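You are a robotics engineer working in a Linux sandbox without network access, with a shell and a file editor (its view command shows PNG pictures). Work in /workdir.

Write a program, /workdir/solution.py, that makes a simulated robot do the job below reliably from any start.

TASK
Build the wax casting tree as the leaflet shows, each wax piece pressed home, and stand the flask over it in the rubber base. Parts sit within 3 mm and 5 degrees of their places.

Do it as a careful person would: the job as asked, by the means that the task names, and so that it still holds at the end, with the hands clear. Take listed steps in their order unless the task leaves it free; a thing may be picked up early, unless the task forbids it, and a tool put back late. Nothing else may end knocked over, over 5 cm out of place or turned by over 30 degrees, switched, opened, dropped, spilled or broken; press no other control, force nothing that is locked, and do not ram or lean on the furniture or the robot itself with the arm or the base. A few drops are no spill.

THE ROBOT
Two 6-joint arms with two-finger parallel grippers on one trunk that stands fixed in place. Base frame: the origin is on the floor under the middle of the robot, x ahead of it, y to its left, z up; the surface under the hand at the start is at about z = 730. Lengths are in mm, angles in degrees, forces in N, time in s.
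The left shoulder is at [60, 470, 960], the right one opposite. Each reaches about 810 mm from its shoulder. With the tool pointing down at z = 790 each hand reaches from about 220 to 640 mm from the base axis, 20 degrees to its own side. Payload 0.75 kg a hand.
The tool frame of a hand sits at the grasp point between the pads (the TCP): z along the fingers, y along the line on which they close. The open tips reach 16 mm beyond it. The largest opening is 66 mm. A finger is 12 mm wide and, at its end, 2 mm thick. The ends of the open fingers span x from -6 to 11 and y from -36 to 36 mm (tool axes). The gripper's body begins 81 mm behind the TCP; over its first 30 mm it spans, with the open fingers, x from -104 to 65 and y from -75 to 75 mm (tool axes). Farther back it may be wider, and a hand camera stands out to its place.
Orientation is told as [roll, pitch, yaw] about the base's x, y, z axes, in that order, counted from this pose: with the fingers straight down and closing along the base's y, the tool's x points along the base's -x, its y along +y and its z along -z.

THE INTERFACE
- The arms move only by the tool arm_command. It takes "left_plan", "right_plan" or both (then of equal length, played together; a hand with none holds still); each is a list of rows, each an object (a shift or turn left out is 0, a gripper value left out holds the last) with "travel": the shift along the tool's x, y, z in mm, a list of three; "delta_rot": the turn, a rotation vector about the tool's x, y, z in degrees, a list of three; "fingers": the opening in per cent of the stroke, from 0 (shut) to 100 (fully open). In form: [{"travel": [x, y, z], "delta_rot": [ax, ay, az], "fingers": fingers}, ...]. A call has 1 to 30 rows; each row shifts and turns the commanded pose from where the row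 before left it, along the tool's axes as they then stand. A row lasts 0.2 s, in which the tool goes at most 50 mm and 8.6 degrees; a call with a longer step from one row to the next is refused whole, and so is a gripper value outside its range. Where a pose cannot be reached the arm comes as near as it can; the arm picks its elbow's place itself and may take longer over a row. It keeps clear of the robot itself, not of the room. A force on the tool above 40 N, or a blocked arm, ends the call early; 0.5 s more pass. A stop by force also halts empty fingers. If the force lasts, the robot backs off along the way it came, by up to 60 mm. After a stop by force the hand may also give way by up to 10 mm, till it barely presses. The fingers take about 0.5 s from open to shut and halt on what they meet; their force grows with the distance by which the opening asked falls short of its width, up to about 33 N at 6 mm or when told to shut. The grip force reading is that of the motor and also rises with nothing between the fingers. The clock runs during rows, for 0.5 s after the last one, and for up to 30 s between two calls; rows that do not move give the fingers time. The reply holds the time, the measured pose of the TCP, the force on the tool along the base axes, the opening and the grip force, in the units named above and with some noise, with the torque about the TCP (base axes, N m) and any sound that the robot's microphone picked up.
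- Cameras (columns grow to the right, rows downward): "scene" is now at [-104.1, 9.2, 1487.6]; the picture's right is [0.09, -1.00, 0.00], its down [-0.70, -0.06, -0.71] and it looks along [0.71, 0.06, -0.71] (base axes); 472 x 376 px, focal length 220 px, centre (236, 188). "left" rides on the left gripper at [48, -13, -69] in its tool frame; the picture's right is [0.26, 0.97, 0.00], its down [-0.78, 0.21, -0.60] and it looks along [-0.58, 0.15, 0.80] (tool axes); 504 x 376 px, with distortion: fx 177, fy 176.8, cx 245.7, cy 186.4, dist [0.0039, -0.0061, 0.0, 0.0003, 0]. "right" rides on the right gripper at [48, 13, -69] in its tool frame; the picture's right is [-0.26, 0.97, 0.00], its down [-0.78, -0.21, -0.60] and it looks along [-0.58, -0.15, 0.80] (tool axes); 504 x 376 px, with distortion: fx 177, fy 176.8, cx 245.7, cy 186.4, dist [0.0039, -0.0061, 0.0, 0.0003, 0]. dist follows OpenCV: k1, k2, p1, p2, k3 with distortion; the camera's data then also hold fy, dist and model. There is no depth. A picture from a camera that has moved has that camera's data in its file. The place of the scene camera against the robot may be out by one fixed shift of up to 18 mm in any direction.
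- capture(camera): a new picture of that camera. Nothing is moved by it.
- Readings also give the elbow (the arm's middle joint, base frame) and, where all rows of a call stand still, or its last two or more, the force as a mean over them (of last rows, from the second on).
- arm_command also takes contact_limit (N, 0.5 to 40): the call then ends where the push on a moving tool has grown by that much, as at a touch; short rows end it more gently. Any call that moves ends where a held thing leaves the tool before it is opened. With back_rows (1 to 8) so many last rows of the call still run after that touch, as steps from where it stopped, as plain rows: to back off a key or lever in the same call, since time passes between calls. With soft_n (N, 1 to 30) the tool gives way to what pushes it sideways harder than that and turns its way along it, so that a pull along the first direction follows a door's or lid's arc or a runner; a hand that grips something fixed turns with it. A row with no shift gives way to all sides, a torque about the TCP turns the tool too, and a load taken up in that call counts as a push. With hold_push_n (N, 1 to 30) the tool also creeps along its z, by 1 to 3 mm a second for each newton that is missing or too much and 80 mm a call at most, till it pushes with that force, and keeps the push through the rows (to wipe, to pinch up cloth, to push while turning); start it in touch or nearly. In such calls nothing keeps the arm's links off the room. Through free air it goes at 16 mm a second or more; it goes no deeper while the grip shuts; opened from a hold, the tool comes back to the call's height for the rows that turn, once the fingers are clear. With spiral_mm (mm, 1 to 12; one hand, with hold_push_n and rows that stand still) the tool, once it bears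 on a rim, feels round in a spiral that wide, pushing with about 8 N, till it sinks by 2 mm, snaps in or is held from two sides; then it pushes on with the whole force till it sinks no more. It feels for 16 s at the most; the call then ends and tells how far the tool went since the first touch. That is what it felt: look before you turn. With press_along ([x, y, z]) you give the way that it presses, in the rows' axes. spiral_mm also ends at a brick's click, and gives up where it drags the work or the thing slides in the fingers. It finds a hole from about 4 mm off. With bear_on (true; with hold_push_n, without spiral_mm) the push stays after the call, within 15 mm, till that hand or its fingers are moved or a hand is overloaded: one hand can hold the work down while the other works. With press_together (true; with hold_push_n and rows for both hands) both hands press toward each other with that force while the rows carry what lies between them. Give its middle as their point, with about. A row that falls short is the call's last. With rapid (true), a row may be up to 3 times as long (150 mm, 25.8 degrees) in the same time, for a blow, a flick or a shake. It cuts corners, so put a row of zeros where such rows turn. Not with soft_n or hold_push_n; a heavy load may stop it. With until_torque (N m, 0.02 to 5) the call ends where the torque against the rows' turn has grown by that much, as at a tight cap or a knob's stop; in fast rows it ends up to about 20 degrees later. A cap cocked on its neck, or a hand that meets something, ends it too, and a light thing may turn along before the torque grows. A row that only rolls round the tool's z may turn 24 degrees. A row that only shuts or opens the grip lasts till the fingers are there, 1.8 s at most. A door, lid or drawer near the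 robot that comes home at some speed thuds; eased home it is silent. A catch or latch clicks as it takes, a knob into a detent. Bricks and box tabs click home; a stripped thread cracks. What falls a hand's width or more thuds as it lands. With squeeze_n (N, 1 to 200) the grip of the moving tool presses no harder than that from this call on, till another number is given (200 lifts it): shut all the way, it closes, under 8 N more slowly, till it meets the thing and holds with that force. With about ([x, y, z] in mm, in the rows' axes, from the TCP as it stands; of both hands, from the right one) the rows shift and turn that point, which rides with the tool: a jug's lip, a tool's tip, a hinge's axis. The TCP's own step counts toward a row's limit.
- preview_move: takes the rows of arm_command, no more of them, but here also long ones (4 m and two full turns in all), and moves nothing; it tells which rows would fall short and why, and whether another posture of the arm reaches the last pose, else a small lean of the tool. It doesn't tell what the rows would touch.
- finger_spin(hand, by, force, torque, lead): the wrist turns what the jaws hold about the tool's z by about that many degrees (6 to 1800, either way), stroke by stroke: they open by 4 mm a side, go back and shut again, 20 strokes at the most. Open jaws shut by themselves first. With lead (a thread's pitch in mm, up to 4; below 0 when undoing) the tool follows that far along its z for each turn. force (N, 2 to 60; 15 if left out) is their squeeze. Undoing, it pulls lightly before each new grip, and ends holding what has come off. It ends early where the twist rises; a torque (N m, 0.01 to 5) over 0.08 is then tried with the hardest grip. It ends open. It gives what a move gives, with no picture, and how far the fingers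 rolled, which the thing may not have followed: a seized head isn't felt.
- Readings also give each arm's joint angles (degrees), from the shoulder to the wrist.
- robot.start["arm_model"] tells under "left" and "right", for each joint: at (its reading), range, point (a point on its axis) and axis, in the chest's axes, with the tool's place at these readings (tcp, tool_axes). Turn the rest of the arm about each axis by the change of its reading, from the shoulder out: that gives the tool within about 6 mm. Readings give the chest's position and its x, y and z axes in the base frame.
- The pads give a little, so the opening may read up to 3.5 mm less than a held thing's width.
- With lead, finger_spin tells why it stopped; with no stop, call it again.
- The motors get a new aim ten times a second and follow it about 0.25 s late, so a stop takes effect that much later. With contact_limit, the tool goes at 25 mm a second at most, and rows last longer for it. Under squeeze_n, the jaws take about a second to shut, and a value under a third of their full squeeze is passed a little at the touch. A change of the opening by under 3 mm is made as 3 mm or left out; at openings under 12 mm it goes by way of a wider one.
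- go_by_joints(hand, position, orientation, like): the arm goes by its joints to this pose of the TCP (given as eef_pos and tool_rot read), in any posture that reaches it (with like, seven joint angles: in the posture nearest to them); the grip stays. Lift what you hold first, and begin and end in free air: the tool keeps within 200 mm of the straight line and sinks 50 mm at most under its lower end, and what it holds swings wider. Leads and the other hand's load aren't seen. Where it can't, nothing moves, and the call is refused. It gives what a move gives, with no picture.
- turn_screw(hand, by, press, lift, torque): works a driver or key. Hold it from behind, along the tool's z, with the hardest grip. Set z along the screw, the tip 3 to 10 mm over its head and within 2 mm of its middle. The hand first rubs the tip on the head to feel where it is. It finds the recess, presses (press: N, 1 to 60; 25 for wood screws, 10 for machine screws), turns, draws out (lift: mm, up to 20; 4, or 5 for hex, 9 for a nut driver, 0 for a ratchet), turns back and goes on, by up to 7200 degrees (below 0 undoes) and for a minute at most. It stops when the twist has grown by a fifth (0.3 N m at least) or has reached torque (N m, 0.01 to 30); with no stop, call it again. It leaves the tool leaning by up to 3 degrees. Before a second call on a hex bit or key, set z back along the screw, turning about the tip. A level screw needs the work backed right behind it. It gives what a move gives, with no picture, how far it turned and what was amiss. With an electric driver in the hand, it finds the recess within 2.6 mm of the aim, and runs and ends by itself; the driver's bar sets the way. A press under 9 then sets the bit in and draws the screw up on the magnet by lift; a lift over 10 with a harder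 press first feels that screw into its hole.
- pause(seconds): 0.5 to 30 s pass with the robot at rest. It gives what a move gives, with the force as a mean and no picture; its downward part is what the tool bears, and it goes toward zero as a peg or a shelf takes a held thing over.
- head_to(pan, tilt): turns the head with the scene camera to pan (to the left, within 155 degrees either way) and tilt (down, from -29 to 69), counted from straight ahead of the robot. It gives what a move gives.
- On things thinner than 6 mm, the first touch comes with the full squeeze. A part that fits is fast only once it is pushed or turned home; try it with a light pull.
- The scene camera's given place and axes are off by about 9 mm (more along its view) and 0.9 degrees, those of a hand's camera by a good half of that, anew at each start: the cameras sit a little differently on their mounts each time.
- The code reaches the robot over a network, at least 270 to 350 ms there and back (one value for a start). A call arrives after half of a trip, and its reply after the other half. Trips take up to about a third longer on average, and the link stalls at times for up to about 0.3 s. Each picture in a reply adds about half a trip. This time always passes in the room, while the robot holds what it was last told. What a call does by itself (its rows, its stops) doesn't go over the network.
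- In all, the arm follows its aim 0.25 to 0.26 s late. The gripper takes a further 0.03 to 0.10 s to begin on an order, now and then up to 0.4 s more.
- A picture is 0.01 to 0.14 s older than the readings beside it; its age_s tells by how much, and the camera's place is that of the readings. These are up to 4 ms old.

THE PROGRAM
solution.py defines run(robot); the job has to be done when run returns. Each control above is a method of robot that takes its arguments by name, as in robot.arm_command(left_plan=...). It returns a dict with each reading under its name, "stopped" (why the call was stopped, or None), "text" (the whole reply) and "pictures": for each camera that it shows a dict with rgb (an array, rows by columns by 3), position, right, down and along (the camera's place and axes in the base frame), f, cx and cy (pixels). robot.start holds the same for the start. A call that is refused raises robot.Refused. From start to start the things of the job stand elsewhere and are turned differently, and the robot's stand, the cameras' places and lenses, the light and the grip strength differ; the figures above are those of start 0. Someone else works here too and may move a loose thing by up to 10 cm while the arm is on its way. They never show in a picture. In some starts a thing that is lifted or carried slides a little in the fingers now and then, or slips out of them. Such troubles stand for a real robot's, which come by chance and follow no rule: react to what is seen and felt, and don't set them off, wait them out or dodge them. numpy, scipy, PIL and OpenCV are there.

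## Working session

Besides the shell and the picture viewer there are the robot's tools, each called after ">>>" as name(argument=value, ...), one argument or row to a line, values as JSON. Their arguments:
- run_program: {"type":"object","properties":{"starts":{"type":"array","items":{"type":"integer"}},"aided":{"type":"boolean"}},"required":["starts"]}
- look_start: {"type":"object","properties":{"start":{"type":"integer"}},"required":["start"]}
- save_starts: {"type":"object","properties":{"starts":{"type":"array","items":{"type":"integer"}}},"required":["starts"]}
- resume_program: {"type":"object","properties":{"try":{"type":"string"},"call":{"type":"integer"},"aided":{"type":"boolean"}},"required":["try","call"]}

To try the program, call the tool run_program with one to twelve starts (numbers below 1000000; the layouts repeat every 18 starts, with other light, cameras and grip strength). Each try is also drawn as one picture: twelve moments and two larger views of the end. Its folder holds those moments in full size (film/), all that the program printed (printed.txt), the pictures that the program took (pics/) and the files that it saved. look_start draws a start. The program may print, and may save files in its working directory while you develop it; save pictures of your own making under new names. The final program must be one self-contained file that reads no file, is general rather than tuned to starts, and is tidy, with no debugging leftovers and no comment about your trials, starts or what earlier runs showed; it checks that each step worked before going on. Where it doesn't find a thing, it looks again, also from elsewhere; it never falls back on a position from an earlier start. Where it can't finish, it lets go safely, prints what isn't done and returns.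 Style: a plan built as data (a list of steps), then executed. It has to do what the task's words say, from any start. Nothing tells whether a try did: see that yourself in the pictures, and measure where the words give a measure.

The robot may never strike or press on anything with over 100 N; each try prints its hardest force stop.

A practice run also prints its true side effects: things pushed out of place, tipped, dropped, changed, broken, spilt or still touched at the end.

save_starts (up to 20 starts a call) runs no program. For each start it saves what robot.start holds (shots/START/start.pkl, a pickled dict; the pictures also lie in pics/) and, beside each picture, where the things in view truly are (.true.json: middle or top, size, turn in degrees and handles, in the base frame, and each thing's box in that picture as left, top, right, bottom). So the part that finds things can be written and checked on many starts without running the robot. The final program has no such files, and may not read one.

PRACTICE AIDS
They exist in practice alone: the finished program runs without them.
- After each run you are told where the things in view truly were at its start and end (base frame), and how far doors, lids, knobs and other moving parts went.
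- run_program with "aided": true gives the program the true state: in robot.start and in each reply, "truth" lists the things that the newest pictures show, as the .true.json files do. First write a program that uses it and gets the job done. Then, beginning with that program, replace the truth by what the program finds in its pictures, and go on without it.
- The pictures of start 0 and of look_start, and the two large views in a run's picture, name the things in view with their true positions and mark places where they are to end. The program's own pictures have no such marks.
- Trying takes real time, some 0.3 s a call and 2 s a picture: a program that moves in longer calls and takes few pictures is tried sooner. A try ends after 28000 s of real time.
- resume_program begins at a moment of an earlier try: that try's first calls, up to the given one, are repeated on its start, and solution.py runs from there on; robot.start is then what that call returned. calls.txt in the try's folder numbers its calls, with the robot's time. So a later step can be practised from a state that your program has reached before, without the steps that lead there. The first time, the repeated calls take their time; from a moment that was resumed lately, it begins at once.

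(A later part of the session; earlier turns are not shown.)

>>> run_program(
  starts=[162,163,165,166,168,169,171,173,175,177,178,179],
)

```text
start 162: the program ran to its end; ended at 1210 s after 551 calls; force stops 0; side effects: none; picture: runs/046_start162/film.png
truly, at the start (base frame, mm): steel casting flask middle [488.0, -87.0, 809.0], turned 91.0 degrees; red wax tier middle [367.0, 65.0, 762.0], turned -173.0 degrees; green wax tier middle [566.0, 19.0, 766.0], turned 56.0 degrees; beeswax ring middle [360.0, 360.0, 762.0], turned -90.0 degrees; beeswax ring middle [360.0, 310.0, 762.0], turned -90.0 degrees; beeswax ring middle [360.0, 260.0, 762.0], turned -90.0 degrees; beeswax ring middle [360.0, 210.0, 762.0], turned -90.0 degrees; beeswax leaf middle [450.0, 360.0, 765.0], turned -90.0 degrees; beeswax leaf middle [450.0, 310.0, 765.0], turned -90.0 degrees; beeswax leaf middle [450.0, 260.0, 765.0], turned -90.0 degrees; beeswax leaf middle [450.0, 210.0, 765.0], turned -90.0 degrees; beeswax fan middle [540.0, 260.0, 764.0], turned -90.0 degrees; casting kit board middle [450.0, 70.0, 741.0], turned -90.0 degrees; rubber sprue base middle [470.0, 70.0, 750.0], turned -90.0 degrees; striped cloth middle [465.0, 563.0, 757.0], its own corners [[564.0, 611.0, 748.0], [596.0, 566.0, 744.0], [375.0, 445.0, 730.0], [369.0, 614.0, 730.0]], 29% lying open
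truly, at the end (base frame, mm): steel casting flask middle [471.0, 70.0, 817.0], turned 44.0 degrees; red wax tier middle [471.0, 70.0, 774.0], turned 88.0 degrees; green wax tier middle [471.0, 70.0, 814.0], turned -1.0 degrees; beeswax ring middle [470.0, 43.0, 790.0], turned -91.0 degrees; beeswax ring middle [472.0, 97.0, 790.0], turned -92.0 degrees; beeswax leaf middle [453.0, 53.0, 840.0], turned -92.0 degrees; beeswax leaf middle [454.0, 88.0, 840.0], turned -92.0 degrees; striped cloth middle [465.0, 563.0, 757.0], its own corners [[564.0, 611.0, 748.0], [596.0, 566.0, 744.0], [375.0, 445.0, 730.0], [369.0, 614.0, 730.0]], 29% lying open
Done: find the board.
Done: find the tiers and the flask.
  ! call 74 None ['heard: snap']
Done: press the red tier into the base.
Done: bring the cups within reach.
  ! call 107 None ['heard: snap']
  ! call 140 None ['heard: snap']
  ! call 172 None ['heard: snap']
  ! call 211 None ['heard: snap']
Done: press the rings into the red cups.
  ! call 251 None ['heard: snap']
Done: press the green tier into the red one.
  ! call 285 None ['heard: snap']
Trying again: the leaf does not go in.
  ! call 378 None ['heard: snap']
  ! call 427 None ['heard: snap']
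  ! call 459 None ['heard: snap']
Done: press the leaves into the green cups.
  ! call 496 None ['heard: snap']
Done: press the fan into the top.
Done: leave the tree square to the board.
Done: stand the flask in the base.
Done: take the hands clear.

start 163: the program ran to its end; ended at 1016 s after 450 calls; force stops 0; side effects: none; picture: runs/046_start163/film.png
truly, at the start (base frame, mm): steel casting flask middle [462.0, -238.0, 809.0], turned 41.0 degrees; red wax tier middle [290.0, -183.0, 760.0], turned 120.0 degrees; green wax tier middle [369.0, -350.0, 766.0], turned 89.0 degrees; beeswax ring middle [310.0, 210.0, 762.0], turned -90.0 degrees; beeswax ring middle [310.0, 160.0, 762.0], turned -90.0 degrees; beeswax ring middle [310.0, 110.0, 762.0], turned -90.0 degrees; beeswax ring middle [310.0, 60.0, 762.0], turned -90.0 degrees; beeswax leaf middle [400.0, 210.0, 765.0], turned -90.0 degrees; beeswax leaf middle [400.0, 160.0, 765.0], turned -90.0 degrees; beeswax leaf middle [400.0, 110.0, 765.0], turned -90.0 degrees; beeswax leaf middle [400.0, 60.0, 765.0], turned -90.0 degrees; beeswax fan middle [490.0, 110.0, 764.0], turned -90.0 degrees; rubber sprue base middle [420.0, -80.0, 750.0], turned -90.0 degrees; casting kit board middle [400.0, -80.0, 741.0], turned -90.0 degrees; casting tree leaflet middle [681.0, -134.0, 863.0], turned -90.0 degrees; striped cloth middle [415.0, 413.0, 757.0], its own corners [[514.0, 461.0, 748.0], [546.0, 416.0, 744.0], [325.0, 295.0, 730.0], [319.0, 464.0, 730.0]], 29% lying open
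truly, at the end (base frame, mm): steel casting flask middle [420.0, -80.0, 817.0], turned 91.0 degrees; red wax tier middle [421.0, -80.0, 774.0], turned 89.0 degrees; green wax tier middle [421.0, -80.0, 814.0], turned 90.0 degrees; beeswax ring middle [448.0, -81.0, 790.0], turned -90.0 degrees; beeswax ring middle [394.0, -80.0, 790.0], turned -89.0 degrees; beeswax ring middle [421.0, -53.0, 790.0], turned -89.0 degrees; beeswax leaf middle [438.0, -63.0, 840.0], turned -91.0 degrees; beeswax leaf middle [403.0, -63.0, 840.0], turned -90.0 degrees; beeswax fan middle [421.0, -80.0, 852.0], turned -90.0 degrees; striped cloth middle [415.0, 413.0, 757.0], its own corners [[514.0, 461.0, 748.0], [546.0, 416.0, 744.0], [325.0, 295.0, 730.0], [319.0, 464.0, 730.0]], 29% lying open; cloth box middle [350.0, 765.0, 755.0], turned -90.0 degrees; cedar lid middle [597.0, 765.0, 748.0], turned -90.0 degrees; casting tree leaflet middle [681.0, -134.0, 863.0], turned -90.0 degrees
Done: find the board.
Done: find the tiers and the flask.
  ! call 62 None ['heard: snap']
Done: press the red tier into the base.
Done: bring the cups within reach.
  ! call 101 None ['heard: snap']
  ! call 133 None ['heard: snap']
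  ! call 168 None ['heard: snap']
  ! call 198 None ['heard: snap']
Done: press the rings into the red cups.
  ! call 232 None ['heard: snap']
Done: press the green tier into the red one.
  ! call 270 None ['heard: snap']
  ! call 303 None ['heard: snap']
  ! call 331 None ['heard: snap']
  ! call 365 None ['heard: snap']
Done: press the leaves into the green cups.
  ! call 396 None ['heard: snap']
Done: press the fan into the top.
Done: leave the tree square to the board.
Done: stand the flask in the base.
Done: take the hands clear.

start 165: the program ran to its end; ended at 1042 s after 446 calls; force stops 0; side effects: none; picture: runs/046_start165/film.png
truly, at the start (base frame, mm): steel casting flask middle [494.0, -247.0, 809.0], turned -80.0 degrees; red wax tier middle [350.0, -194.0, 762.0], turned -6.0 degrees; green wax tier middle [340.0, -436.0, 748.0], turned 102.0 degrees; beeswax ring middle [310.0, 210.0, 762.0], turned -90.0 degrees; beeswax ring middle [310.0, 160.0, 762.0], turned -90.0 degrees; beeswax ring middle [310.0, 110.0, 762.0], turned -90.0 degrees; beeswax ring middle [310.0, 60.0, 762.0], turned -90.0 degrees; beeswax leaf middle [400.0, 210.0, 765.0], turned -90.0 degrees; beeswax leaf middle [400.0, 160.0, 765.0], turned -90.0 degrees; beeswax leaf middle [400.0, 110.0, 765.0], turned -90.0 degrees; beeswax leaf middle [400.0, 60.0, 765.0], turned -90.0 degrees; beeswax fan middle [490.0, 110.0, 764.0], turned -90.0 degrees; rubber sprue base middle [420.0, -80.0, 750.0], turned -90.0 degrees; casting kit board middle [400.0, -80.0, 741.0], turned -90.0 degrees; striped cloth middle [415.0, 413.0, 757.0], its own corners [[514.0, 461.0, 748.0], [546.0, 416.0, 744.0], [325.0, 295.0, 730.0], [319.0, 464.0, 730.0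]], 29% lying open
truly, at the end (base frame, mm): steel casting flask middle [421.0, -81.0, 817.0], turned 163.0 degrees; red wax tier middle [420.0, -81.0, 774.0], turned 178.0 degrees; green wax tier middle [420.0, -81.0, 814.0], turned 178.0 degrees; beeswax ring middle [393.0, -80.0, 790.0], turned -91.0 degrees; beeswax ring middle [421.0, -54.0, 790.0], turned -92.0 degrees; beeswax leaf middle [402.0, -98.0, 840.0], turned -95.0 degrees; beeswax leaf middle [437.0, -100.0, 840.0], turned -93.0 degrees; beeswax leaf middle [439.0, -64.0, 840.0], turned -93.0 degrees; beeswax leaf middle [403.0, -63.0, 840.0], turned -93.0 degrees; striped cloth middle [415.0, 413.0, 757.0], its own corners [[514.0, 461.0, 748.0], [546.0, 416.0, 744.0], [325.0, 295.0, 730.0], [319.0, 464.0, 730.0]], 29% lying open; cloth box middle [350.0, 765.0, 755.0], turned -90.0 degrees; cedar lid middle [597.0, 765.0, 748.0], turned -90.0 degrees
Done: find the board.
Done: find the tiers and the flask.
  ! call 62 None ['heard: snap']
Done: press the red tier into the base.
Done: bring the cups within reach.
  ! call 95 None ['heard: snap']
  ! call 123 None ['heard: snap']
  ! call 150 None ['heard: snap']
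  ! call 177 None ['heard: snap']
Done: press the rings into the red cups.
  ! call 219 None ['heard: snap']
Done: press the green tier into the red one.
  ! call 254 None ['heard: snap']
  ! call 287 None ['heard: snap']
  ! call 320 None ['heard: snap']
  ! call 356 None ['heard: snap']
Done: press the leaves into the green cups.
  ! call 389 None ['heard: snap']
Done: press the fan into the top.
Done: leave the tree square to the board.
Done: stand the flask in the base.
Done: take the hands clear.

start 166: the program ran to its end; ended at 1227 s after 528 calls; force stops 0; side effects: none; picture: runs/046_start166/film.png
truly, at the start (base frame, mm): steel casting flask middle [346.0, -171.0, 809.0], turned 38.0 degrees; red wax tier middle [566.0, -475.0, 762.0], turned 86.0 degrees; green wax tier middle [570.0, -324.0, 766.0], turned 179.0 degrees; beeswax ring middle [410.0, 110.0, 762.0], turned -90.0 degrees; beeswax ring middle [410.0, 60.0, 762.0], turned -90.0 degrees; beeswax ring middle [410.0, 10.0, 762.0], turned -90.0 degrees; beeswax ring middle [410.0, -40.0, 762.0], turned -90.0 degrees; beeswax leaf middle [500.0, 110.0, 765.0], turned -90.0 degrees; beeswax leaf middle [500.0, 60.0, 765.0], turned -90.0 degrees; beeswax leaf middle [500.0, 10.0, 765.0], turned -90.0 degrees; beeswax leaf middle [500.0, -40.0, 765.0], turned -90.0 degrees; beeswax fan middle [590.0, 10.0, 764.0], turned -90.0 degrees; rubber sprue base middle [520.0, -180.0, 750.0], turned -90.0 degrees; casting kit board middle [500.0, -180.0, 741.0], turned -90.0 degrees; striped cloth middle [515.0, 313.0, 757.0], its own corners [[614.0, 361.0, 748.0], [646.0, 316.0, 744.0], [425.0, 195.0, 730.0], [419.0, 364.0, 730.0]], 29% lying open; casting tree leaflet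 middle [776.0, -190.0, 863.0], turned -90.0 degrees
truly, at the end (base frame, mm): steel casting flask middle [520.0, -181.0, 817.0], turned -62.0 degrees; red wax tier middle [520.0, -181.0, 774.0], turned -1.0 degrees; green wax tier middle [520.0, -181.0, 814.0], turned 89.0 degrees; beeswax ring middle [520.0, -208.0, 790.0], turned -89.0 degrees; beeswax ring middle [493.0, -180.0, 790.0], turned -91.0 degrees; beeswax ring middle [547.0, -181.0, 790.0], turned -90.0 degrees; beeswax ring middle [521.0, -154.0, 790.0], turned -92.0 degrees; beeswax leaf middle [502.0, -198.0, 840.0], turned -90.0 degrees; beeswax leaf middle [503.0, -163.0, 840.0], turned -93.0 degrees; beeswax leaf middle [538.0, -163.0, 840.0], turned -93.0 degrees; striped cloth middle [515.0, 313.0, 757.0], its own corners [[614.0, 361.0, 748.0], [646.0, 316.0, 744.0], [425.0, 195.0, 730.0], [419.0, 364.0, 730.0]], 29% lying open; cloth box middle [450.0, 665.0, 755.0], turned -90.0 degrees; rubber sprue base middle [520.0, -181.0, 750.0], turned -91.0 degrees; cedar lid middle [697.0, 665.0, 748.0], turned -90.0 degrees; casting kit board middle [500.0, -180.0, 741.0], turned -90.0 degrees
Done: find the board.
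Done: find the tiers and the flask.
  ! call 60 None ['heard: snap']
Done: press the red tier into the base.
Done: bring the cups within reach.
  ! call 94 None ['heard: snap']
  ! call 130 None ['heard: snap']
  ! call 165 None ['heard: snap']
  ! call 193 None ['heard: snap']
Done: press the rings into the red cups.
  ! call 229 None ['heard: snap']
Done: press the green tier into the red one.
  ! call 263 None ['heard: snap']
  ! call 298 None ['heard: snap']
  ! call 377 None ['heard: snap']
  ! call 433 None ['heard: snap']
Done: press the leaves into the green cups.
  ! call 472 None ['heard: snap']
Done: press the fan into the top.
Done: leave the tree square to the board.
Done: stand the flask in the base.
Done: take the hands clear.

start 168: the program ran to its end; ended at 1147 s after 518 calls; force stops 0; side effects: none; picture: runs/046_start168/film.png
truly, at the start (base frame, mm): steel casting flask middle [609.0, -260.0, 809.0], turned -171.0 degrees; red wax tier middle [601.0, -111.0, 762.0], turned 17.0 degrees; green wax tier middle [442.0, 68.0, 766.0], turned 78.0 degrees; beeswax ring middle [460.0, 310.0, 762.0], turned -90.0 degrees; beeswax ring middle [460.0, 260.0, 762.0], turned -90.0 degrees; beeswax ring middle [460.0, 210.0, 762.0], turned -90.0 degrees; beeswax ring middle [460.0, 160.0, 762.0], turned -90.0 degrees; beeswax leaf middle [550.0, 310.0, 765.0], turned -90.0 degrees; beeswax leaf middle [550.0, 260.0, 765.0], turned -90.0 degrees; beeswax leaf middle [550.0, 210.0, 765.0], turned -90.0 degrees; beeswax leaf middle [550.0, 160.0, 765.0], turned -90.0 degrees; beeswax fan middle [640.0, 210.0, 764.0], turned -90.0 degrees; casting kit board middle [550.0, 20.0, 741.0], turned -90.0 degrees; rubber sprue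 base middle [570.0, 20.0, 750.0], turned -90.0 degrees; striped cloth middle [565.0, 513.0, 757.0], its own corners [[664.0, 561.0, 748.0], [696.0, 516.0, 744.0], [475.0, 395.0, 730.0], [469.0, 564.0, 730.0]], 29% lying open
truly, at the end (base frame, mm): steel casting flask middle [571.0, 19.0, 817.0], turned -164.0 degrees; red wax tier middle [571.0, 20.0, 774.0], turned 88.0 degrees; green wax tier middle [571.0, 20.0, 814.0], turned 88.0 degrees; beeswax ring middle [544.0, 21.0, 790.0], turned -91.0 degrees; beeswax ring middle [572.0, 47.0, 790.0], turned -92.0 degrees; beeswax leaf middle [553.0, 3.0, 840.0], turned -93.0 degrees; beeswax leaf middle [588.0, 2.0, 840.0], turned -92.0 degrees; beeswax leaf middle [589.0, 37.0, 840.0], turned -93.0 degrees; beeswax leaf middle [554.0, 38.0, 840.0], turned -94.0 degrees; beeswax fan middle [571.0, 20.0, 852.0], turned -93.0 degrees; striped cloth middle [565.0, 513.0, 757.0], its own corners [[664.0, 561.0, 748.0], [696.0, 516.0, 744.0], [475.0, 395.0, 730.0], [469.0, 564.0, 730.0]], 29% lying open
Done: find the board.
Done: find the tiers and the flask.
  ! call 66 None ['heard: snap']
Done: press the red tier into the base.
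Done: bring the cups within reach.
  ! call 117 None ['heard: snap']
  ! call 154 None ['heard: snap']
  ! call 181 None ['heard: snap']
  ! call 214 None ['heard: snap']
Done: press the rings into the red cups.
  ! call 248 None ['heard: snap']
Done: press the green tier into the red one.
  ! call 280 None ['heard: snap']
  ! call 312 None ['heard: snap']
  ! call 347 None ['heard: snap']
  ! call 385 None ['heard: snap']
Done: press the leaves into the green cups.
  ! call 447 None ['heard: snap']
Done: press the fan into the top.
Starting the step anew: the left arm cannot reach.
Done: leave the tree square to the board.
Done: stand the flask in the base.
Done: take the hands clear.

start 169: the program ran to its end; ended at 1124 s after 513 calls; force stops 0; side effects: none; picture: runs/046_start169/film.png
truly, at the start (base frame, mm): steel casting flask middle [567.0, -290.0, 809.0], turned -180.0 degrees; red wax tier middle [396.0, -246.0, 762.0], turned -170.0 degrees; green wax tier middle [408.0, -15.0, 766.0], turned -52.0 degrees; beeswax ring middle [460.0, 260.0, 762.0], turned -90.0 degrees; beeswax ring middle [460.0, 210.0, 762.0], turned -90.0 degrees; beeswax ring middle [460.0, 160.0, 762.0], turned -90.0 degrees; beeswax ring middle [460.0, 110.0, 762.0], turned -90.0 degrees; beeswax leaf middle [550.0, 260.0, 765.0], turned -90.0 degrees; beeswax leaf middle [550.0, 210.0, 765.0], turned -90.0 degrees; beeswax leaf middle [550.0, 160.0, 765.0], turned -90.0 degrees; beeswax leaf middle [550.0, 110.0, 765.0], turned -90.0 degrees; beeswax fan middle [640.0, 160.0, 764.0], turned -90.0 degrees; rubber sprue base middle [570.0, -30.0, 750.0], turned -90.0 degrees; casting kit board middle [550.0, -30.0, 741.0], turned -90.0 degrees
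truly, at the end (base frame, mm): steel casting flask middle [570.0, -31.0, 817.0], turned -121.0 degrees; red wax tier middle [570.0, -30.0, 774.0], turned -90.0 degrees; green wax tier middle [570.0, -30.0, 814.0], turned -180.0 degrees; beeswax ring middle [570.0, -57.0, 790.0], turned -89.0 degrees; beeswax ring middle [543.0, -30.0, 790.0], turned -89.0 degrees; beeswax ring middle [570.0, -3.0, 790.0], turned -89.0 degrees; beeswax leaf middle [552.0, -48.0, 840.0], turned -91.0 degrees; beeswax leaf middle [587.0, -48.0, 840.0], turned -91.0 degrees; beeswax leaf middle [587.0, -12.0, 840.0], turned -91.0 degrees; beeswax leaf middle [552.0, -12.0, 840.0], turned -91.0 degrees; beeswax fan middle [570.0, -30.0, 852.0], turned -90.0 degrees; striped cloth middle [565.0, 463.0, 757.0], its own corners [[664.0, 511.0, 748.0], [696.0, 466.0, 744.0], [475.0, 345.0, 730.0], [469.0, 514.0, 730.0]], 29% lying open; cloth box middle [500.0, 815.0, 755.0], turned -90.0 degrees
Done: find the board.
Done: find the tiers and the flask.
  ! call 57 None ['heard: snap']
Done: press the red tier into the base.
Done: bring the cups within reach.
  ! call 101 None ['heard: snap']
  ! call 135 None ['heard: snap']
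  ! call 171 None ['heard: snap']
  ! call 202 None ['heard: snap']
Done: press the rings into the red cups.
  ! call 246 None ['heard: snap']
Done: press the green tier into the red one.
  ! call 278 None ['heard: snap']
  ! call 315 None ['heard: snap']
  ! call 348 None ['heard: snap']
  ! call 379 None ['heard: snap']
Done: press the leaves into the green cups.
  ! call 443 None ['heard: snap']
Done: press the fan into the top.
Done: leave the tree square to the board.
Done: stand the flask in the base.
Done: take the hands clear.

start 171: the program ran to its end; ended at 1115 s after 480 calls; force stops 0; side effects: none; picture: runs/046_start171/film.png
truly, at the start (base frame, mm): steel casting flask middle [465.0, -319.0, 809.0], turned 60.0 degrees; red wax tier middle [309.0, -353.0, 762.0], turned -53.0 degrees; green wax tier middle [314.0, -108.0, 766.0], turned 178.0 degrees; beeswax ring middle [360.0, 210.0, 762.0], turned -90.0 degrees; beeswax ring middle [360.0, 160.0, 762.0], turned -90.0 degrees; beeswax ring middle [360.0, 110.0, 762.0], turned -90.0 degrees; beeswax ring middle [360.0, 60.0, 762.0], turned -90.0 degrees; beeswax leaf middle [450.0, 210.0, 765.0], turned -90.0 degrees; beeswax leaf middle [450.0, 160.0, 765.0], turned -90.0 degrees; beeswax leaf middle [450.0, 110.0, 765.0], turned -90.0 degrees; beeswax leaf middle [450.0, 60.0, 765.0], turned -90.0 degrees; beeswax fan middle [540.0, 110.0, 764.0], turned -90.0 degrees; rubber sprue base middle [470.0, -80.0, 750.0], turned -90.0 degrees; casting kit board middle [450.0, -80.0, 741.0], turned -90.0 degrees; striped cloth middle [465.0, 413.0, 757.0], its own corners [[564.0, 461.0, 748.0], [596.0, 416.0, 744.0], [375.0, 295.0, 730.0], [369.0, 464.0, 730.0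]], 29% lying open; casting tree leaflet middle [722.0, -88.0, 863.0], turned -90.0 degrees
truly, at the end (base frame, mm): steel casting flask middle [470.0, -81.0, 817.0], turned 74.0 degrees; red wax tier middle [470.0, -81.0, 774.0], turned -1.0 degrees; green wax tier middle [470.0, -81.0, 814.0], turned -91.0 degrees; beeswax ring middle [471.0, -54.0, 790.0], turned -90.0 degrees; beeswax leaf middle [452.0, -98.0, 840.0], turned -91.0 degrees; beeswax leaf middle [488.0, -99.0, 840.0], turned -92.0 degrees; beeswax leaf middle [488.0, -63.0, 840.0], turned -92.0 degrees; beeswax leaf middle [453.0, -63.0, 840.0], turned -93.0 degrees; striped cloth middle [465.0, 413.0, 757.0], its own corners [[564.0, 461.0, 748.0], [596.0, 416.0, 744.0], [375.0, 295.0, 730.0], [369.0, 464.0, 730.0]], 29% lying open; cloth box middle [400.0, 765.0, 755.0], turned -90.0 degrees; cedar lid middle [647.0, 765.0, 748.0], turned -90.0 degrees
Done: find the board.
Done: find the tiers and the flask.
  ! call 61 None ['heard: snap']
Done: press the red tier into the base.
Done: bring the cups within reach.
  ! call 120 None ['heard: snap']
  ! call 154 None ['heard: snap']
  ! call 182 None ['heard: snap']
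  ! call 210 None ['heard: snap']
Done: press the rings into the red cups.
  ! call 247 None ['heard: snap']
Done: press the green tier into the red one.
  ! call 284 None ['heard: snap']
  ! call 313 None ['heard: snap']
  ! call 346 None ['heard: snap']
  ! call 379 None ['heard: snap']
Done: press the leaves into the green cups.
  ! call 411 None ['heard: snap']
Done: press the fan into the top.
Done: leave the tree square to the board.
Done: stand the flask in the base.
Done: take the hands clear.

start 173: the program ran to its end; ended at 1396 s after 601 calls; force stops 0; side effects: none; picture: runs/046_start173/film.png
truly, at the start (base frame, mm): steel casting flask middle [362.0, -111.0, 809.0], turned 10.0 degrees; red wax tier middle [474.0, -420.0, 762.0], turned 52.0 degrees; green wax tier middle [581.0, -365.0, 766.0], turned -1.0 degrees; beeswax ring middle [410.0, 160.0, 762.0], turned -90.0 degrees; beeswax ring middle [410.0, 110.0, 762.0], turned -90.0 degrees; beeswax ring middle [410.0, 60.0, 762.0], turned -90.0 degrees; beeswax ring middle [410.0, 10.0, 762.0], turned -90.0 degrees; beeswax leaf middle [500.0, 160.0, 765.0], turned -90.0 degrees; beeswax leaf middle [500.0, 110.0, 765.0], turned -90.0 degrees; beeswax leaf middle [500.0, 60.0, 765.0], turned -90.0 degrees; beeswax fan middle [590.0, 60.0, 764.0], turned -90.0 degrees; casting kit board middle [500.0, -130.0, 741.0], turned -90.0 degrees; striped cloth middle [515.0, 363.0, 757.0], its own corners [[614.0, 411.0, 748.0], [646.0, 366.0, 744.0], [425.0, 245.0, 730.0], [419.0, 414.0, 730.0]], 29% lying open; rubber sprue base middle [520.0, -130.0, 750.0], turned -90.0 degrees
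truly, at the end (base frame, mm): steel casting flask middle [520.0, -129.0, 817.0], turned 47.0 degrees; red wax tier middle [521.0, -129.0, 774.0], turned 91.0 degrees; green wax tier middle [521.0, -129.0, 814.0], turned -179.0 degrees; beeswax ring middle [548.0, -128.0, 790.0], turned -88.0 degrees; beeswax ring middle [521.0, -102.0, 790.0], turned -90.0 degrees; beeswax leaf middle [539.0, -146.0, 840.0], turned -90.0 degrees; beeswax leaf middle [503.0, -112.0, 840.0], turned -89.0 degrees; beeswax fan middle [521.0, -129.0, 852.0], turned -87.0 degrees; striped cloth middle [515.0, 363.0, 757.0], its own corners [[614.0, 411.0, 748.0], [646.0, 366.0, 744.0], [425.0, 245.0, 730.0], [419.0, 414.0, 730.0]], 29% lying open; cloth box middle [450.0, 715.0, 755.0], turned -90.0 degrees; rubber sprue base middle [521.0, -129.0, 750.0], turned -89.0 degrees; cedar lid middle [697.0, 715.0, 748.0], turned -90.0 degrees; casting kit board middle [501.0, -130.0, 741.0], turned -90.0 degrees
Done: find the board.
Done: find the tiers and the flask.
  ! call 60 None ['heard: snap']
Done: press the red tier into the base.
Done: bring the cups within reach.
  ! call 134 None ['heard: snap']
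  ! call 169 None ['heard: snap']
  ! call 200 None ['heard: snap']
  ! call 232 None ['heard: snap']
Done: press the rings into the red cups.
  ! call 269 None ['heard: snap']
Done: press the green tier into the red one.
  ! call 308 None ['heard: snap']
  ! call 356 None ['heard: snap']
  ! call 422 None ['heard: snap']
  ! call 481 None ['heard: snap']
Done: press the leaves into the green cups.
  ! call 548 None ['heard: snap']
Done: press the fan into the top.
Done: leave the tree square to the board.
Done: stand the flask in the base.
Done: take the hands clear.

start 175: the program ran to its end; ended at 1004 s after 440 calls; force stops 0; side effects: none; picture: runs/046_start175/film.png
truly, at the start (base frame, mm): steel casting flask middle [451.0, -113.0, 809.0], turned 161.0 degrees; red wax tier middle [300.0, -257.0, 760.0], turned 146.0 degrees; green wax tier middle [460.0, -288.0, 766.0], turned 161.0 degrees; beeswax ring middle [310.0, 310.0, 762.0], turned -90.0 degrees; beeswax ring middle [310.0, 260.0, 762.0], turned -90.0 degrees; beeswax ring middle [310.0, 210.0, 762.0], turned -90.0 degrees; beeswax ring middle [310.0, 160.0, 762.0], turned -90.0 degrees; beeswax leaf middle [400.0, 310.0, 765.0], turned -90.0 degrees; beeswax leaf middle [400.0, 260.0, 765.0], turned -90.0 degrees; beeswax leaf middle [400.0, 210.0, 765.0], turned -90.0 degrees; beeswax leaf middle [400.0, 160.0, 765.0], turned -90.0 degrees; beeswax fan middle [490.0, 210.0, 764.0], turned -90.0 degrees; striped cloth middle [415.0, 513.0, 757.0], its own corners [[514.0, 561.0, 748.0], [546.0, 516.0, 744.0], [325.0, 395.0, 730.0], [319.0, 564.0, 730.0]], 29% lying open; rubber sprue base middle [420.0, 20.0, 750.0], turned -90.0 degrees; casting kit board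 middle [400.0, 20.0, 741.0], turned -90.0 degrees; casting tree leaflet middle [677.0, 16.0, 863.0], turned -89.0 degrees
truly, at the end (base frame, mm): steel casting flask middle [419.0, 20.0, 817.0], turned -164.0 degrees; green wax tier middle [419.0, 21.0, 814.0], turned 91.0 degrees; beeswax ring middle [446.0, 21.0, 790.0], turned -88.0 degrees; beeswax ring middle [392.0, 20.0, 790.0], turned -88.0 degrees; beeswax ring middle [419.0, 48.0, 790.0], turned -87.0 degrees; beeswax leaf middle [402.0, 3.0, 840.0], turned -90.0 degrees; beeswax leaf middle [438.0, 4.0, 840.0], turned -89.0 degrees; beeswax leaf middle [437.0, 39.0, 840.0], turned -89.0 degrees; beeswax leaf middle [401.0, 38.0, 840.0], turned -88.0 degrees; beeswax fan middle [419.0, 21.0, 852.0], turned -90.0 degrees; striped cloth middle [415.0, 513.0, 757.0], its own corners [[514.0, 561.0, 748.0], [546.0, 516.0, 744.0], [325.0, 395.0, 730.0], [319.0, 564.0, 730.0]], 29% lying open
Done: find the board.
Done: find the tiers and the flask.
  ! call 66 None ['heard: snap']
Done: press the red tier into the base.
Done: bring the cups within reach.
  ! call 95 None ['heard: snap']
  ! call 126 None ['heard: snap']
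  ! call 159 None ['heard: snap']
  ! call 190 None ['heard: snap']
Done: press the rings into the red cups.
  ! call 222 None ['heard: snap']
Done: press the green tier into the red one.
  ! call 258 None ['heard: snap']
  ! call 291 None ['heard: snap']
  ! call 320 None ['heard: snap']
  ! call 351 None ['heard: snap']
Done: press the leaves into the green cups.
  ! call 386 None ['heard: snap']
Done: press the fan into the top.
Done: leave the tree square to the board.
Done: stand the flask in the base.
Done: take the hands clear.

start 177: the program ran to its end; ended at 1308 s after 555 calls; force stops 0; side effects: none; picture: runs/046_start177/film.png
truly, at the start (base frame, mm): steel casting flask middle [337.0, -150.0, 809.0], turned -25.0 degrees; red wax tier middle [441.0, -370.0, 762.0], turned 153.0 degrees; green wax tier middle [577.0, -210.0, 766.0], turned 137.0 degrees; beeswax ring middle [360.0, 160.0, 762.0], turned -90.0 degrees; beeswax ring middle [360.0, 110.0, 762.0], turned -90.0 degrees; beeswax ring middle [360.0, 60.0, 762.0], turned -90.0 degrees; beeswax ring middle [360.0, 10.0, 762.0], turned -90.0 degrees; beeswax leaf middle [450.0, 160.0, 765.0], turned -90.0 degrees; beeswax leaf middle [450.0, 110.0, 765.0], turned -90.0 degrees; beeswax leaf middle [450.0, 60.0, 765.0], turned -90.0 degrees; beeswax fan middle [540.0, 60.0, 764.0], turned -90.0 degrees; casting kit board middle [450.0, -130.0, 741.0], turned -90.0 degrees; rubber sprue base middle [470.0, -130.0, 750.0], turned -90.0 degrees; striped cloth middle [465.0, 363.0, 757.0], its own corners [[564.0, 411.0, 748.0], [596.0, 366.0, 744.0], [375.0, 245.0, 730.0], [369.0, 414.0, 730.0]], 29% lying open
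truly, at the end (base frame, mm): steel casting flask middle [471.0, -130.0, 817.0], turned -123.0 degrees; red wax tier middle [471.0, -130.0, 774.0], turned 178.0 degrees; green wax tier middle [471.0, -130.0, 814.0], turned -91.0 degrees; beeswax ring middle [444.0, -129.0, 790.0], turned -94.0 degrees; beeswax ring middle [498.0, -131.0, 790.0], turned -92.0 degrees; beeswax ring middle [472.0, -103.0, 790.0], turned -92.0 degrees; beeswax fan middle [471.0, -130.0, 852.0], turned -92.0 degrees; striped cloth middle [465.0, 363.0, 757.0], its own corners [[564.0, 411.0, 748.0], [596.0, 366.0, 744.0], [375.0, 245.0, 730.0], [369.0, 414.0, 730.0]], 29% lying open; cloth box middle [400.0, 715.0, 755.0], turned -90.0 degrees; cedar lid middle [647.0, 715.0, 748.0], turned -90.0 degrees; rubber sprue base middle [471.0, -130.0, 750.0], turned -91.0 degrees; casting kit board middle [450.0, -130.0, 741.0], turned -90.0 degrees
Done: find the board.
Done: find the tiers and the flask.
  ! call 61 None ['heard: snap']
Done: press the red tier into the base.
Done: bring the cups within reach.
  ! call 94 None ['heard: snap']
  ! call 129 None ['heard: snap']
  ! call 177 None ['heard: snap']
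  ! call 216 None ['heard: snap']
Done: press the rings into the red cups.
  ! call 255 None ['heard: snap']
Done: press the green tier into the red one.
  ! call 289 None ['heard: snap']
  ! call 323 None ['heard: snap']
  ! call 365 None ['heard: snap']
  ! call 435 None ['heard: snap']
Done: press the leaves into the green cups.
  ! call 502 None ['heard: snap']
Done: press the fan into the top.
Done: leave the tree square to the board.
Done: stand the flask in the base.
Done: take the hands clear.

start 178: the program ran to its end; ended at 1272 s after 559 calls; force stops 0; side effects: none; picture: runs/046_start178/film.png
truly, at the start (base frame, mm): steel casting flask middle [459.0, -365.0, 809.0], turned 127.0 degrees; red wax tier middle [572.0, -43.0, 762.0], turned -169.0 degrees; green wax tier middle [334.0, -364.0, 766.0], turned -116.0 degrees; beeswax ring middle [360.0, 210.0, 762.0], turned -90.0 degrees; beeswax ring middle [360.0, 160.0, 762.0], turned -90.0 degrees; beeswax ring middle [360.0, 110.0, 762.0], turned -90.0 degrees; beeswax ring middle [360.0, 60.0, 762.0], turned -90.0 degrees; beeswax leaf middle [450.0, 210.0, 765.0], turned -90.0 degrees; beeswax leaf middle [450.0, 160.0, 765.0], turned -90.0 degrees; beeswax leaf middle [450.0, 110.0, 765.0], turned -90.0 degrees; beeswax leaf middle [450.0, 60.0, 765.0], turned -90.0 degrees; beeswax fan middle [540.0, 110.0, 764.0], turned -90.0 degrees; rubber sprue base middle [470.0, -80.0, 750.0], turned -90.0 degrees; casting kit board middle [450.0, -80.0, 741.0], turned -90.0 degrees; striped cloth middle [465.0, 413.0, 757.0], its own corners [[564.0, 461.0, 748.0], [596.0, 416.0, 744.0], [375.0, 295.0, 730.0], [369.0, 464.0, 730.0]], 29% lying open; casting tree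 leaflet middle [732.0, -94.0, 863.0], turned -91.0 degrees
truly, at the end (base frame, mm): steel casting flask middle [471.0, -80.0, 817.0], turned -77.0 degrees; red wax tier middle [470.0, -79.0, 774.0], turned -92.0 degrees; green wax tier middle [470.0, -79.0, 814.0], turned -92.0 degrees; beeswax ring middle [470.0, -106.0, 790.0], turned -91.0 degrees; beeswax ring middle [444.0, -79.0, 790.0], turned -90.0 degrees; beeswax leaf middle [452.0, -96.0, 840.0], turned -93.0 degrees; beeswax leaf middle [453.0, -61.0, 840.0], turned -93.0 degrees; striped cloth middle [465.0, 413.0, 757.0], its own corners [[564.0, 461.0, 748.0], [596.0, 416.0, 744.0], [375.0, 295.0, 730.0], [369.0, 464.0, 730.0]], 29% lying open; cloth box middle [400.0, 765.0, 755.0], turned -90.0 degrees; cedar lid middle [647.0, 765.0, 748.0], turned -90.0 degrees
Done: find the board.
Done: find the tiers and the flask.
  ! call 69 None ['heard: snap']
Done: press the red tier into the base.
Done: bring the cups within reach.
  ! call 118 None ['heard: snap']
  ! call 148 None ['heard: snap']
  ! call 192 None ['heard: snap']
  ! call 230 None ['heard: snap']
Done: press the rings into the red cups.
Trying again: the green does not go in.
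  ! call 313 None ['heard: snap']
Done: press the green tier into the red one.
  ! call 353 None ['heard: snap']
  ! call 386 None ['heard: snap']
  ! call 420 None ['heard: snap']
  ! call 454 None ['heard: snap']
Done: press the leaves into the green cups.
  ! call 486 None ['heard: snap']
Done: press the fan into the top.
Done: leave the tree square to the board.
Done: stand the flask in the base.
Done: take the hands clear.

start 179: the program ran to its end; ended at 1018 s after 459 calls; force stops 0; side effects: none; picture: runs/046_start179/film.png
truly, at the start (base frame, mm): steel casting flask middle [483.0, -283.0, 809.0], turned 135.0 degrees; red wax tier middle [343.0, -331.0, 750.0], turned -129.0 degrees; green wax tier middle [385.0, -179.0, 766.0], turned -81.0 degrees; beeswax ring middle [360.0, 310.0, 762.0], turned -90.0 degrees; beeswax ring middle [360.0, 260.0, 762.0], turned -90.0 degrees; beeswax ring middle [360.0, 210.0, 762.0], turned -90.0 degrees; beeswax ring middle [360.0, 160.0, 762.0], turned -90.0 degrees; beeswax leaf middle [450.0, 310.0, 765.0], turned -90.0 degrees; beeswax leaf middle [450.0, 260.0, 765.0], turned -90.0 degrees; beeswax leaf middle [450.0, 210.0, 765.0], turned -90.0 degrees; beeswax leaf middle [450.0, 160.0, 765.0], turned -90.0 degrees; beeswax fan middle [540.0, 210.0, 764.0], turned -90.0 degrees; striped cloth middle [465.0, 513.0, 757.0], its own corners [[564.0, 561.0, 748.0], [596.0, 516.0, 744.0], [375.0, 395.0, 730.0], [369.0, 564.0, 730.0]], 29% lying open; rubber sprue base middle [470.0, 20.0, 750.0], turned -90.0 degrees; casting kit board middle [450.0, 20.0, 741.0], turned -90.0 degrees
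truly, at the end (base frame, mm): steel casting flask middle [471.0, 19.0, 817.0], turned 124.0 degrees; red wax tier middle [471.0, 19.0, 774.0], turned 3.0 degrees; green wax tier middle [471.0, 19.0, 814.0], turned 2.0 degrees; beeswax ring middle [498.0, 21.0, 790.0], turned -87.0 degrees; beeswax ring middle [444.0, 18.0, 790.0], turned -85.0 degrees; beeswax ring middle [469.0, 46.0, 790.0], turned -87.0 degrees; beeswax leaf middle [454.0, 1.0, 840.0], turned -87.0 degrees; beeswax leaf middle [489.0, 2.0, 840.0], turned -89.0 degrees; beeswax leaf middle [488.0, 38.0, 840.0], turned -88.0 degrees; beeswax leaf middle [452.0, 36.0, 840.0], turned -88.0 degrees; striped cloth middle [465.0, 513.0, 757.0], its own corners [[564.0, 561.0, 748.0], [596.0, 516.0, 744.0], [375.0, 395.0, 730.0], [369.0, 564.0, 730.0]], 29% lying open
Done: find the board.
Done: find the tiers and the flask.
  ! call 63 None ['heard: snap']
Done: press the red tier into the base.
Done: bring the cups within reach.
  ! call 95 None ['heard: snap']
  ! call 123 None ['heard: snap']
  ! call 153 None ['heard: snap']
  ! call 179 None ['heard: snap']
Done: press the rings into the red cups.
  ! call 215 None ['heard: snap']
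Done: press the green tier into the red one.
  ! call 242 None ['heard: snap']
  ! call 275 None ['heard: snap']
  ! call 315 None ['heard: snap']
  ! call 347 None ['heard: snap']
Done: press the leaves into the green cups.
  ! call 383 None ['heard: snap']
Done: press the fan into the top.
Done: leave the tree square to the board.
  ! call 398 stopped in row 6 (right hand): the held thing left the tool; the commanded pose is now the measured one ['stopped in row 6 (right hand): the held thing left the tool; the commanded pose is now the measured one']
Trying again: the flask is not where it was.
Done: stand the flask in the base.
Done: take the hands clear.
```

```bash
cd /workdir; for s in 165 179; do echo == $s; grep -E "released|step [89]" runs/046_start$s/trace.txt | cut -c1-170; done; echo == 168; awk '/step 8/{f=1} /step 9/{f=0} f' runs/046_start168/trace.txt | cut -c1-200; echo; awk '/step 9/{f=1} f' runs/046_start179/trace.txt | cut -c1-200 | head -16; cat src/g_motion* | sed -n 1,400p | grep -n "def " 
```

```text
== 165
[66 188s]  released red at [-0.   0.1  0.1  0.3 -0.  -0. ] sup 0.57/443 base [-0.1 -0.4  0.  -0.1 -0.   0.6]
[99 267s]  released ring at [-0.1 -0.  -0.   0.3  0.1 -0.2] sup 0.87/108 base [ 0.  -0.1  0.  -0.1  0.   1.1]
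[127 328s]  released ring at [ 0.   0.1 -0.1 -0.2 -0.  -0.4] sup 0.87/118 base [ 0.5  0.4 -0.  -0.1  0.   1.1]
[154 390s]  released ring at [-0.   0.  -0.1 -0.1  0.  -0. ] sup 0.88/113 base [ 0.  -0.2 -0.  -0.1  0.   0.6]
[181 449s]  released ring at [ 0.   0.  -0.  -0.2 -0.   0.1] sup 0.87/118 base [ 0.6 -0.5  0.   0.   0.   1.7]
[223 540s]  released green at [-0.1 -0.1 -0.2 -0.1 -0.  -0.1] sup 0.72/397 base [ 0.5 -1.  -0.   0.   0.   1.7]
[258 620s]  released leaf at [-0.3 -0.  -0.  -0.  -0.1  2.2] sup 0.85/149 base [-0.4 -0.1 -0.   0.   0.   0.2]
[291 690s]  released leaf at [-0.1  0.1 -0.1 -0.5  0.1  1.5] sup 0.95/141 base [ 0.6 -0.8 -0.   0.   0.   0. ]
[324 757s]  released leaf at [-0.1 -0.  -0.  -0.1  0.   0.6] sup 0.86/121 base [ 1.2 -0.8 -0.1  0.   0.   1.7]
[360 835s]  released leaf at [ 0.  -0.   0.  -0.1  0.3  0.6] sup 0.92/111 base [-0.4 -0.1 -0.1  0.   0.1 -1.8]
[393 903s]  released fan at [-0.1  0.1 -0.2 -0.6 -0.1  1.1] sup 0.93/141 base [-0.2 -0.8 -0.1  0.   0.1 -1.7]
[393 903s] === step 8 leave the tree square to the board cpu 108
[393 903s] === step 9 stand the flask in the base cpu 108
[443 1027s]  released flask at [ -0.3   0.1   0.3   0.3  -0.  104.5] sup 0.65/183 base [-0.3 -0.2 -0.1  0.1  0.1 -1.3]
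== 179
[67 176s]  released red at [-0.   0.   0.1  0.  -0.1 -0. ] sup 0.64/443 base [ 0.3 -0.2 -0.1 -0.   0.1  1.1]
[99 248s]  released ring at [-0.1  0.  -0.  -0.1 -0.1  0.3] sup 0.94/94 base [-0.2  0.3 -0.1 -0.   0.1  1.3]
[127 307s]  released ring at [ 0.   0.  -0.1 -0.2 -0.2 -0.8] sup 0.95/97 base [-0.1  0.5 -0.1 -0.   0.1  1.6]
[157 372s]  released ring at [-0.1  0.  -0.  -0.2 -0.   0.7] sup 0.91/99 base [-0.9  0.7 -0.1 -0.   0.1  0.8]
[183 426s]  released ring at [ 0.   0.  -0.  -0.2 -0.1 -0.2] sup 0.89/96 base [-0.4  0.8 -0.1 -0.   0.1  1.3]
[219 510s]  released green at [-0.1 -0.1 -0.2  0.4 -0.2 -1.3] sup 0.73/354 base [ 0.6  0.1 -0.1 -0.   0.1  3.2]
[246 578s]  released leaf at [-0.1  0.1 -0.1 -0.4  0.   0.5] sup 0.89/141 base [ 0.1 -0.4 -0.1  0.   0.1  2.7]
[279 640s]  released leaf at [-0.1  0.2 -0.2 -0.6 -0.1  0.3] sup 0.93/130 base [-0.6 -0.6 -0.1  0.   0.1  2.8]
[319 713s]  released leaf at [-0.   0.2 -0.2 -0.6  0.1  0.7] sup 0.92/119 base [ 0.1  0.4 -0.1  0.   0.2  3.5]
[351 781s]  released leaf at [-0.1  0.1 -0.1 -0.5 -0.   0.4] sup 0.90/129 base [ 0.3  1.  -0.1  0.   0.2  2.9]
[387 847s]  released fan at [-0.1  0.3 -0.3 -1.2 -0.2  0.7] sup 0.96/127 base [ 0.3  1.  -0.1  0.   0.1  2.9]
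[387 847s] === step 8 leave the tree square to the board cpu 97
[387 847s] === step 9 stand the flask in the base cpu 97
[457 1004s]  released flask at [  -0.8   -0.9    0.8   -0.2   -0.3 -179.6] sup 0.75/131 base [ 0.5 -0.5 -0.1  0.   0.1  4.2]
== 168
[451 981s] === step 8 leave the tree square to the board cpu 110
[451 981s] STASH
[456 995s]   confirm fan sup 0.86/138 moved [-0.1 -0.1 -0.1 -0.1  0.1  0.1]
[458 999s]   confirm fan sup 0.92/113 moved [ 0.  -0.1 -0.1  0.   0.1  0.1]
[460 1004s]  shut: off [-0.2  0.5  0.5 -0.4 -0.3  0.1] gap 3.8 F [-8.  6.  3.]
[464 1013s]   TROUBLE the left arm cannot reach
[466 1018s]   TROUBLE the left arm cannot reach
[468 1030s] === step 8 leave the tree square to the board cpu 117
[468 1030s] STASH

[387 847s] === step 9 stand the flask in the base cpu 97
[387 847s] STASH
[387 847s] PICK right flask at [  12.5 -302.8    0. ] tilt 30 askew 0 to [0. 0. 8.]    cpu 97
[389 853s]   confirm flask sup 0.68/171 moved [-0.2 -0.   0.1  0.   0.   0. ]
[391 857s]   confirm flask sup 0.55/202 moved [-0.1 -0.  -0.   0.  -0.   0. ]
[393 860s]   confirm flask sup 0.51/275 moved [ 0.  0.  0.  0. -0. -0.]
[394 863s]  shut: off [0.2 0.8 0.5 0.1 0.4 0.5] gap 2.9 F [1. 0. 0.]
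[396 867s]   study 1 sup 0.50/246 f1.00 at [ 261.  -153.2   14.8    0.3    0.8 -107.9] sd [0.81 0.46 0.33] slip [ 0.4 -0.1  0.4  0.9 -0.4  0.8]
[396 867s]  held: gap 3.1 slip [ 0.4 -0.1  0.4  0.9 -0.4  0.8] F [-1. -1. -6.]
[398 876s]   TROUBLE the flask is not where it was
[403 889s]  inspect flask [  38. -282.   70.] True [  38.4 -279.7   -0.8   -0.3   -0.5 -163.1] world [ 508.2 -257.7  808.4] sup 0.71/134
[403 889s] PICK right flask at [  38.4 -279.7   -0.8] tilt 30 askew 0 to [0. 0. 8.]    cpu 103
[405 894s]   confirm flask sup 0.84/73 moved [ 0.9  0.4  1.1 -0.   0.1  0.2]
[407 897s]   confirm flask sup 0.67/135 moved [ 0.5  0.   0.4 -0.1 -0.1  0. ]
[409 901s]   confirm flask sup 0.65/172 moved [-0.1 -0.1  0.1 -0.1  0.1  0. ]
[410 904s]  shut: off [ 0.8 -0.3 -0.3  0.1  0.3 -0. ] gap 2.9 F [-1. -1.  1.]
12:    def __init__(self, world, arm, gap, spare=(), alone=False, floor=0):
27:    def gaps(self, q, within=15):
37:    def at(self, q, within=15):
40:    def leeway(self, q, stray=STRAY):
46:    def route(self, start, goal, patience):
54:        def clear(q, need):
58:        def aloft(q):
61:        def free(a, b):
85:def check_hold(arm):
90:def is_parked(arm):
94:def travel(world, arm, goal, gap=None, speed=35, priority=True, floor=0):
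117:def park(world, arm, priority=False):
122:def clear_hands(world):
127:def vantages(world, arm, points, eyes, floor):
148:def watch(world, arm, points, distances, cost, floor=0, ignored=()):
```

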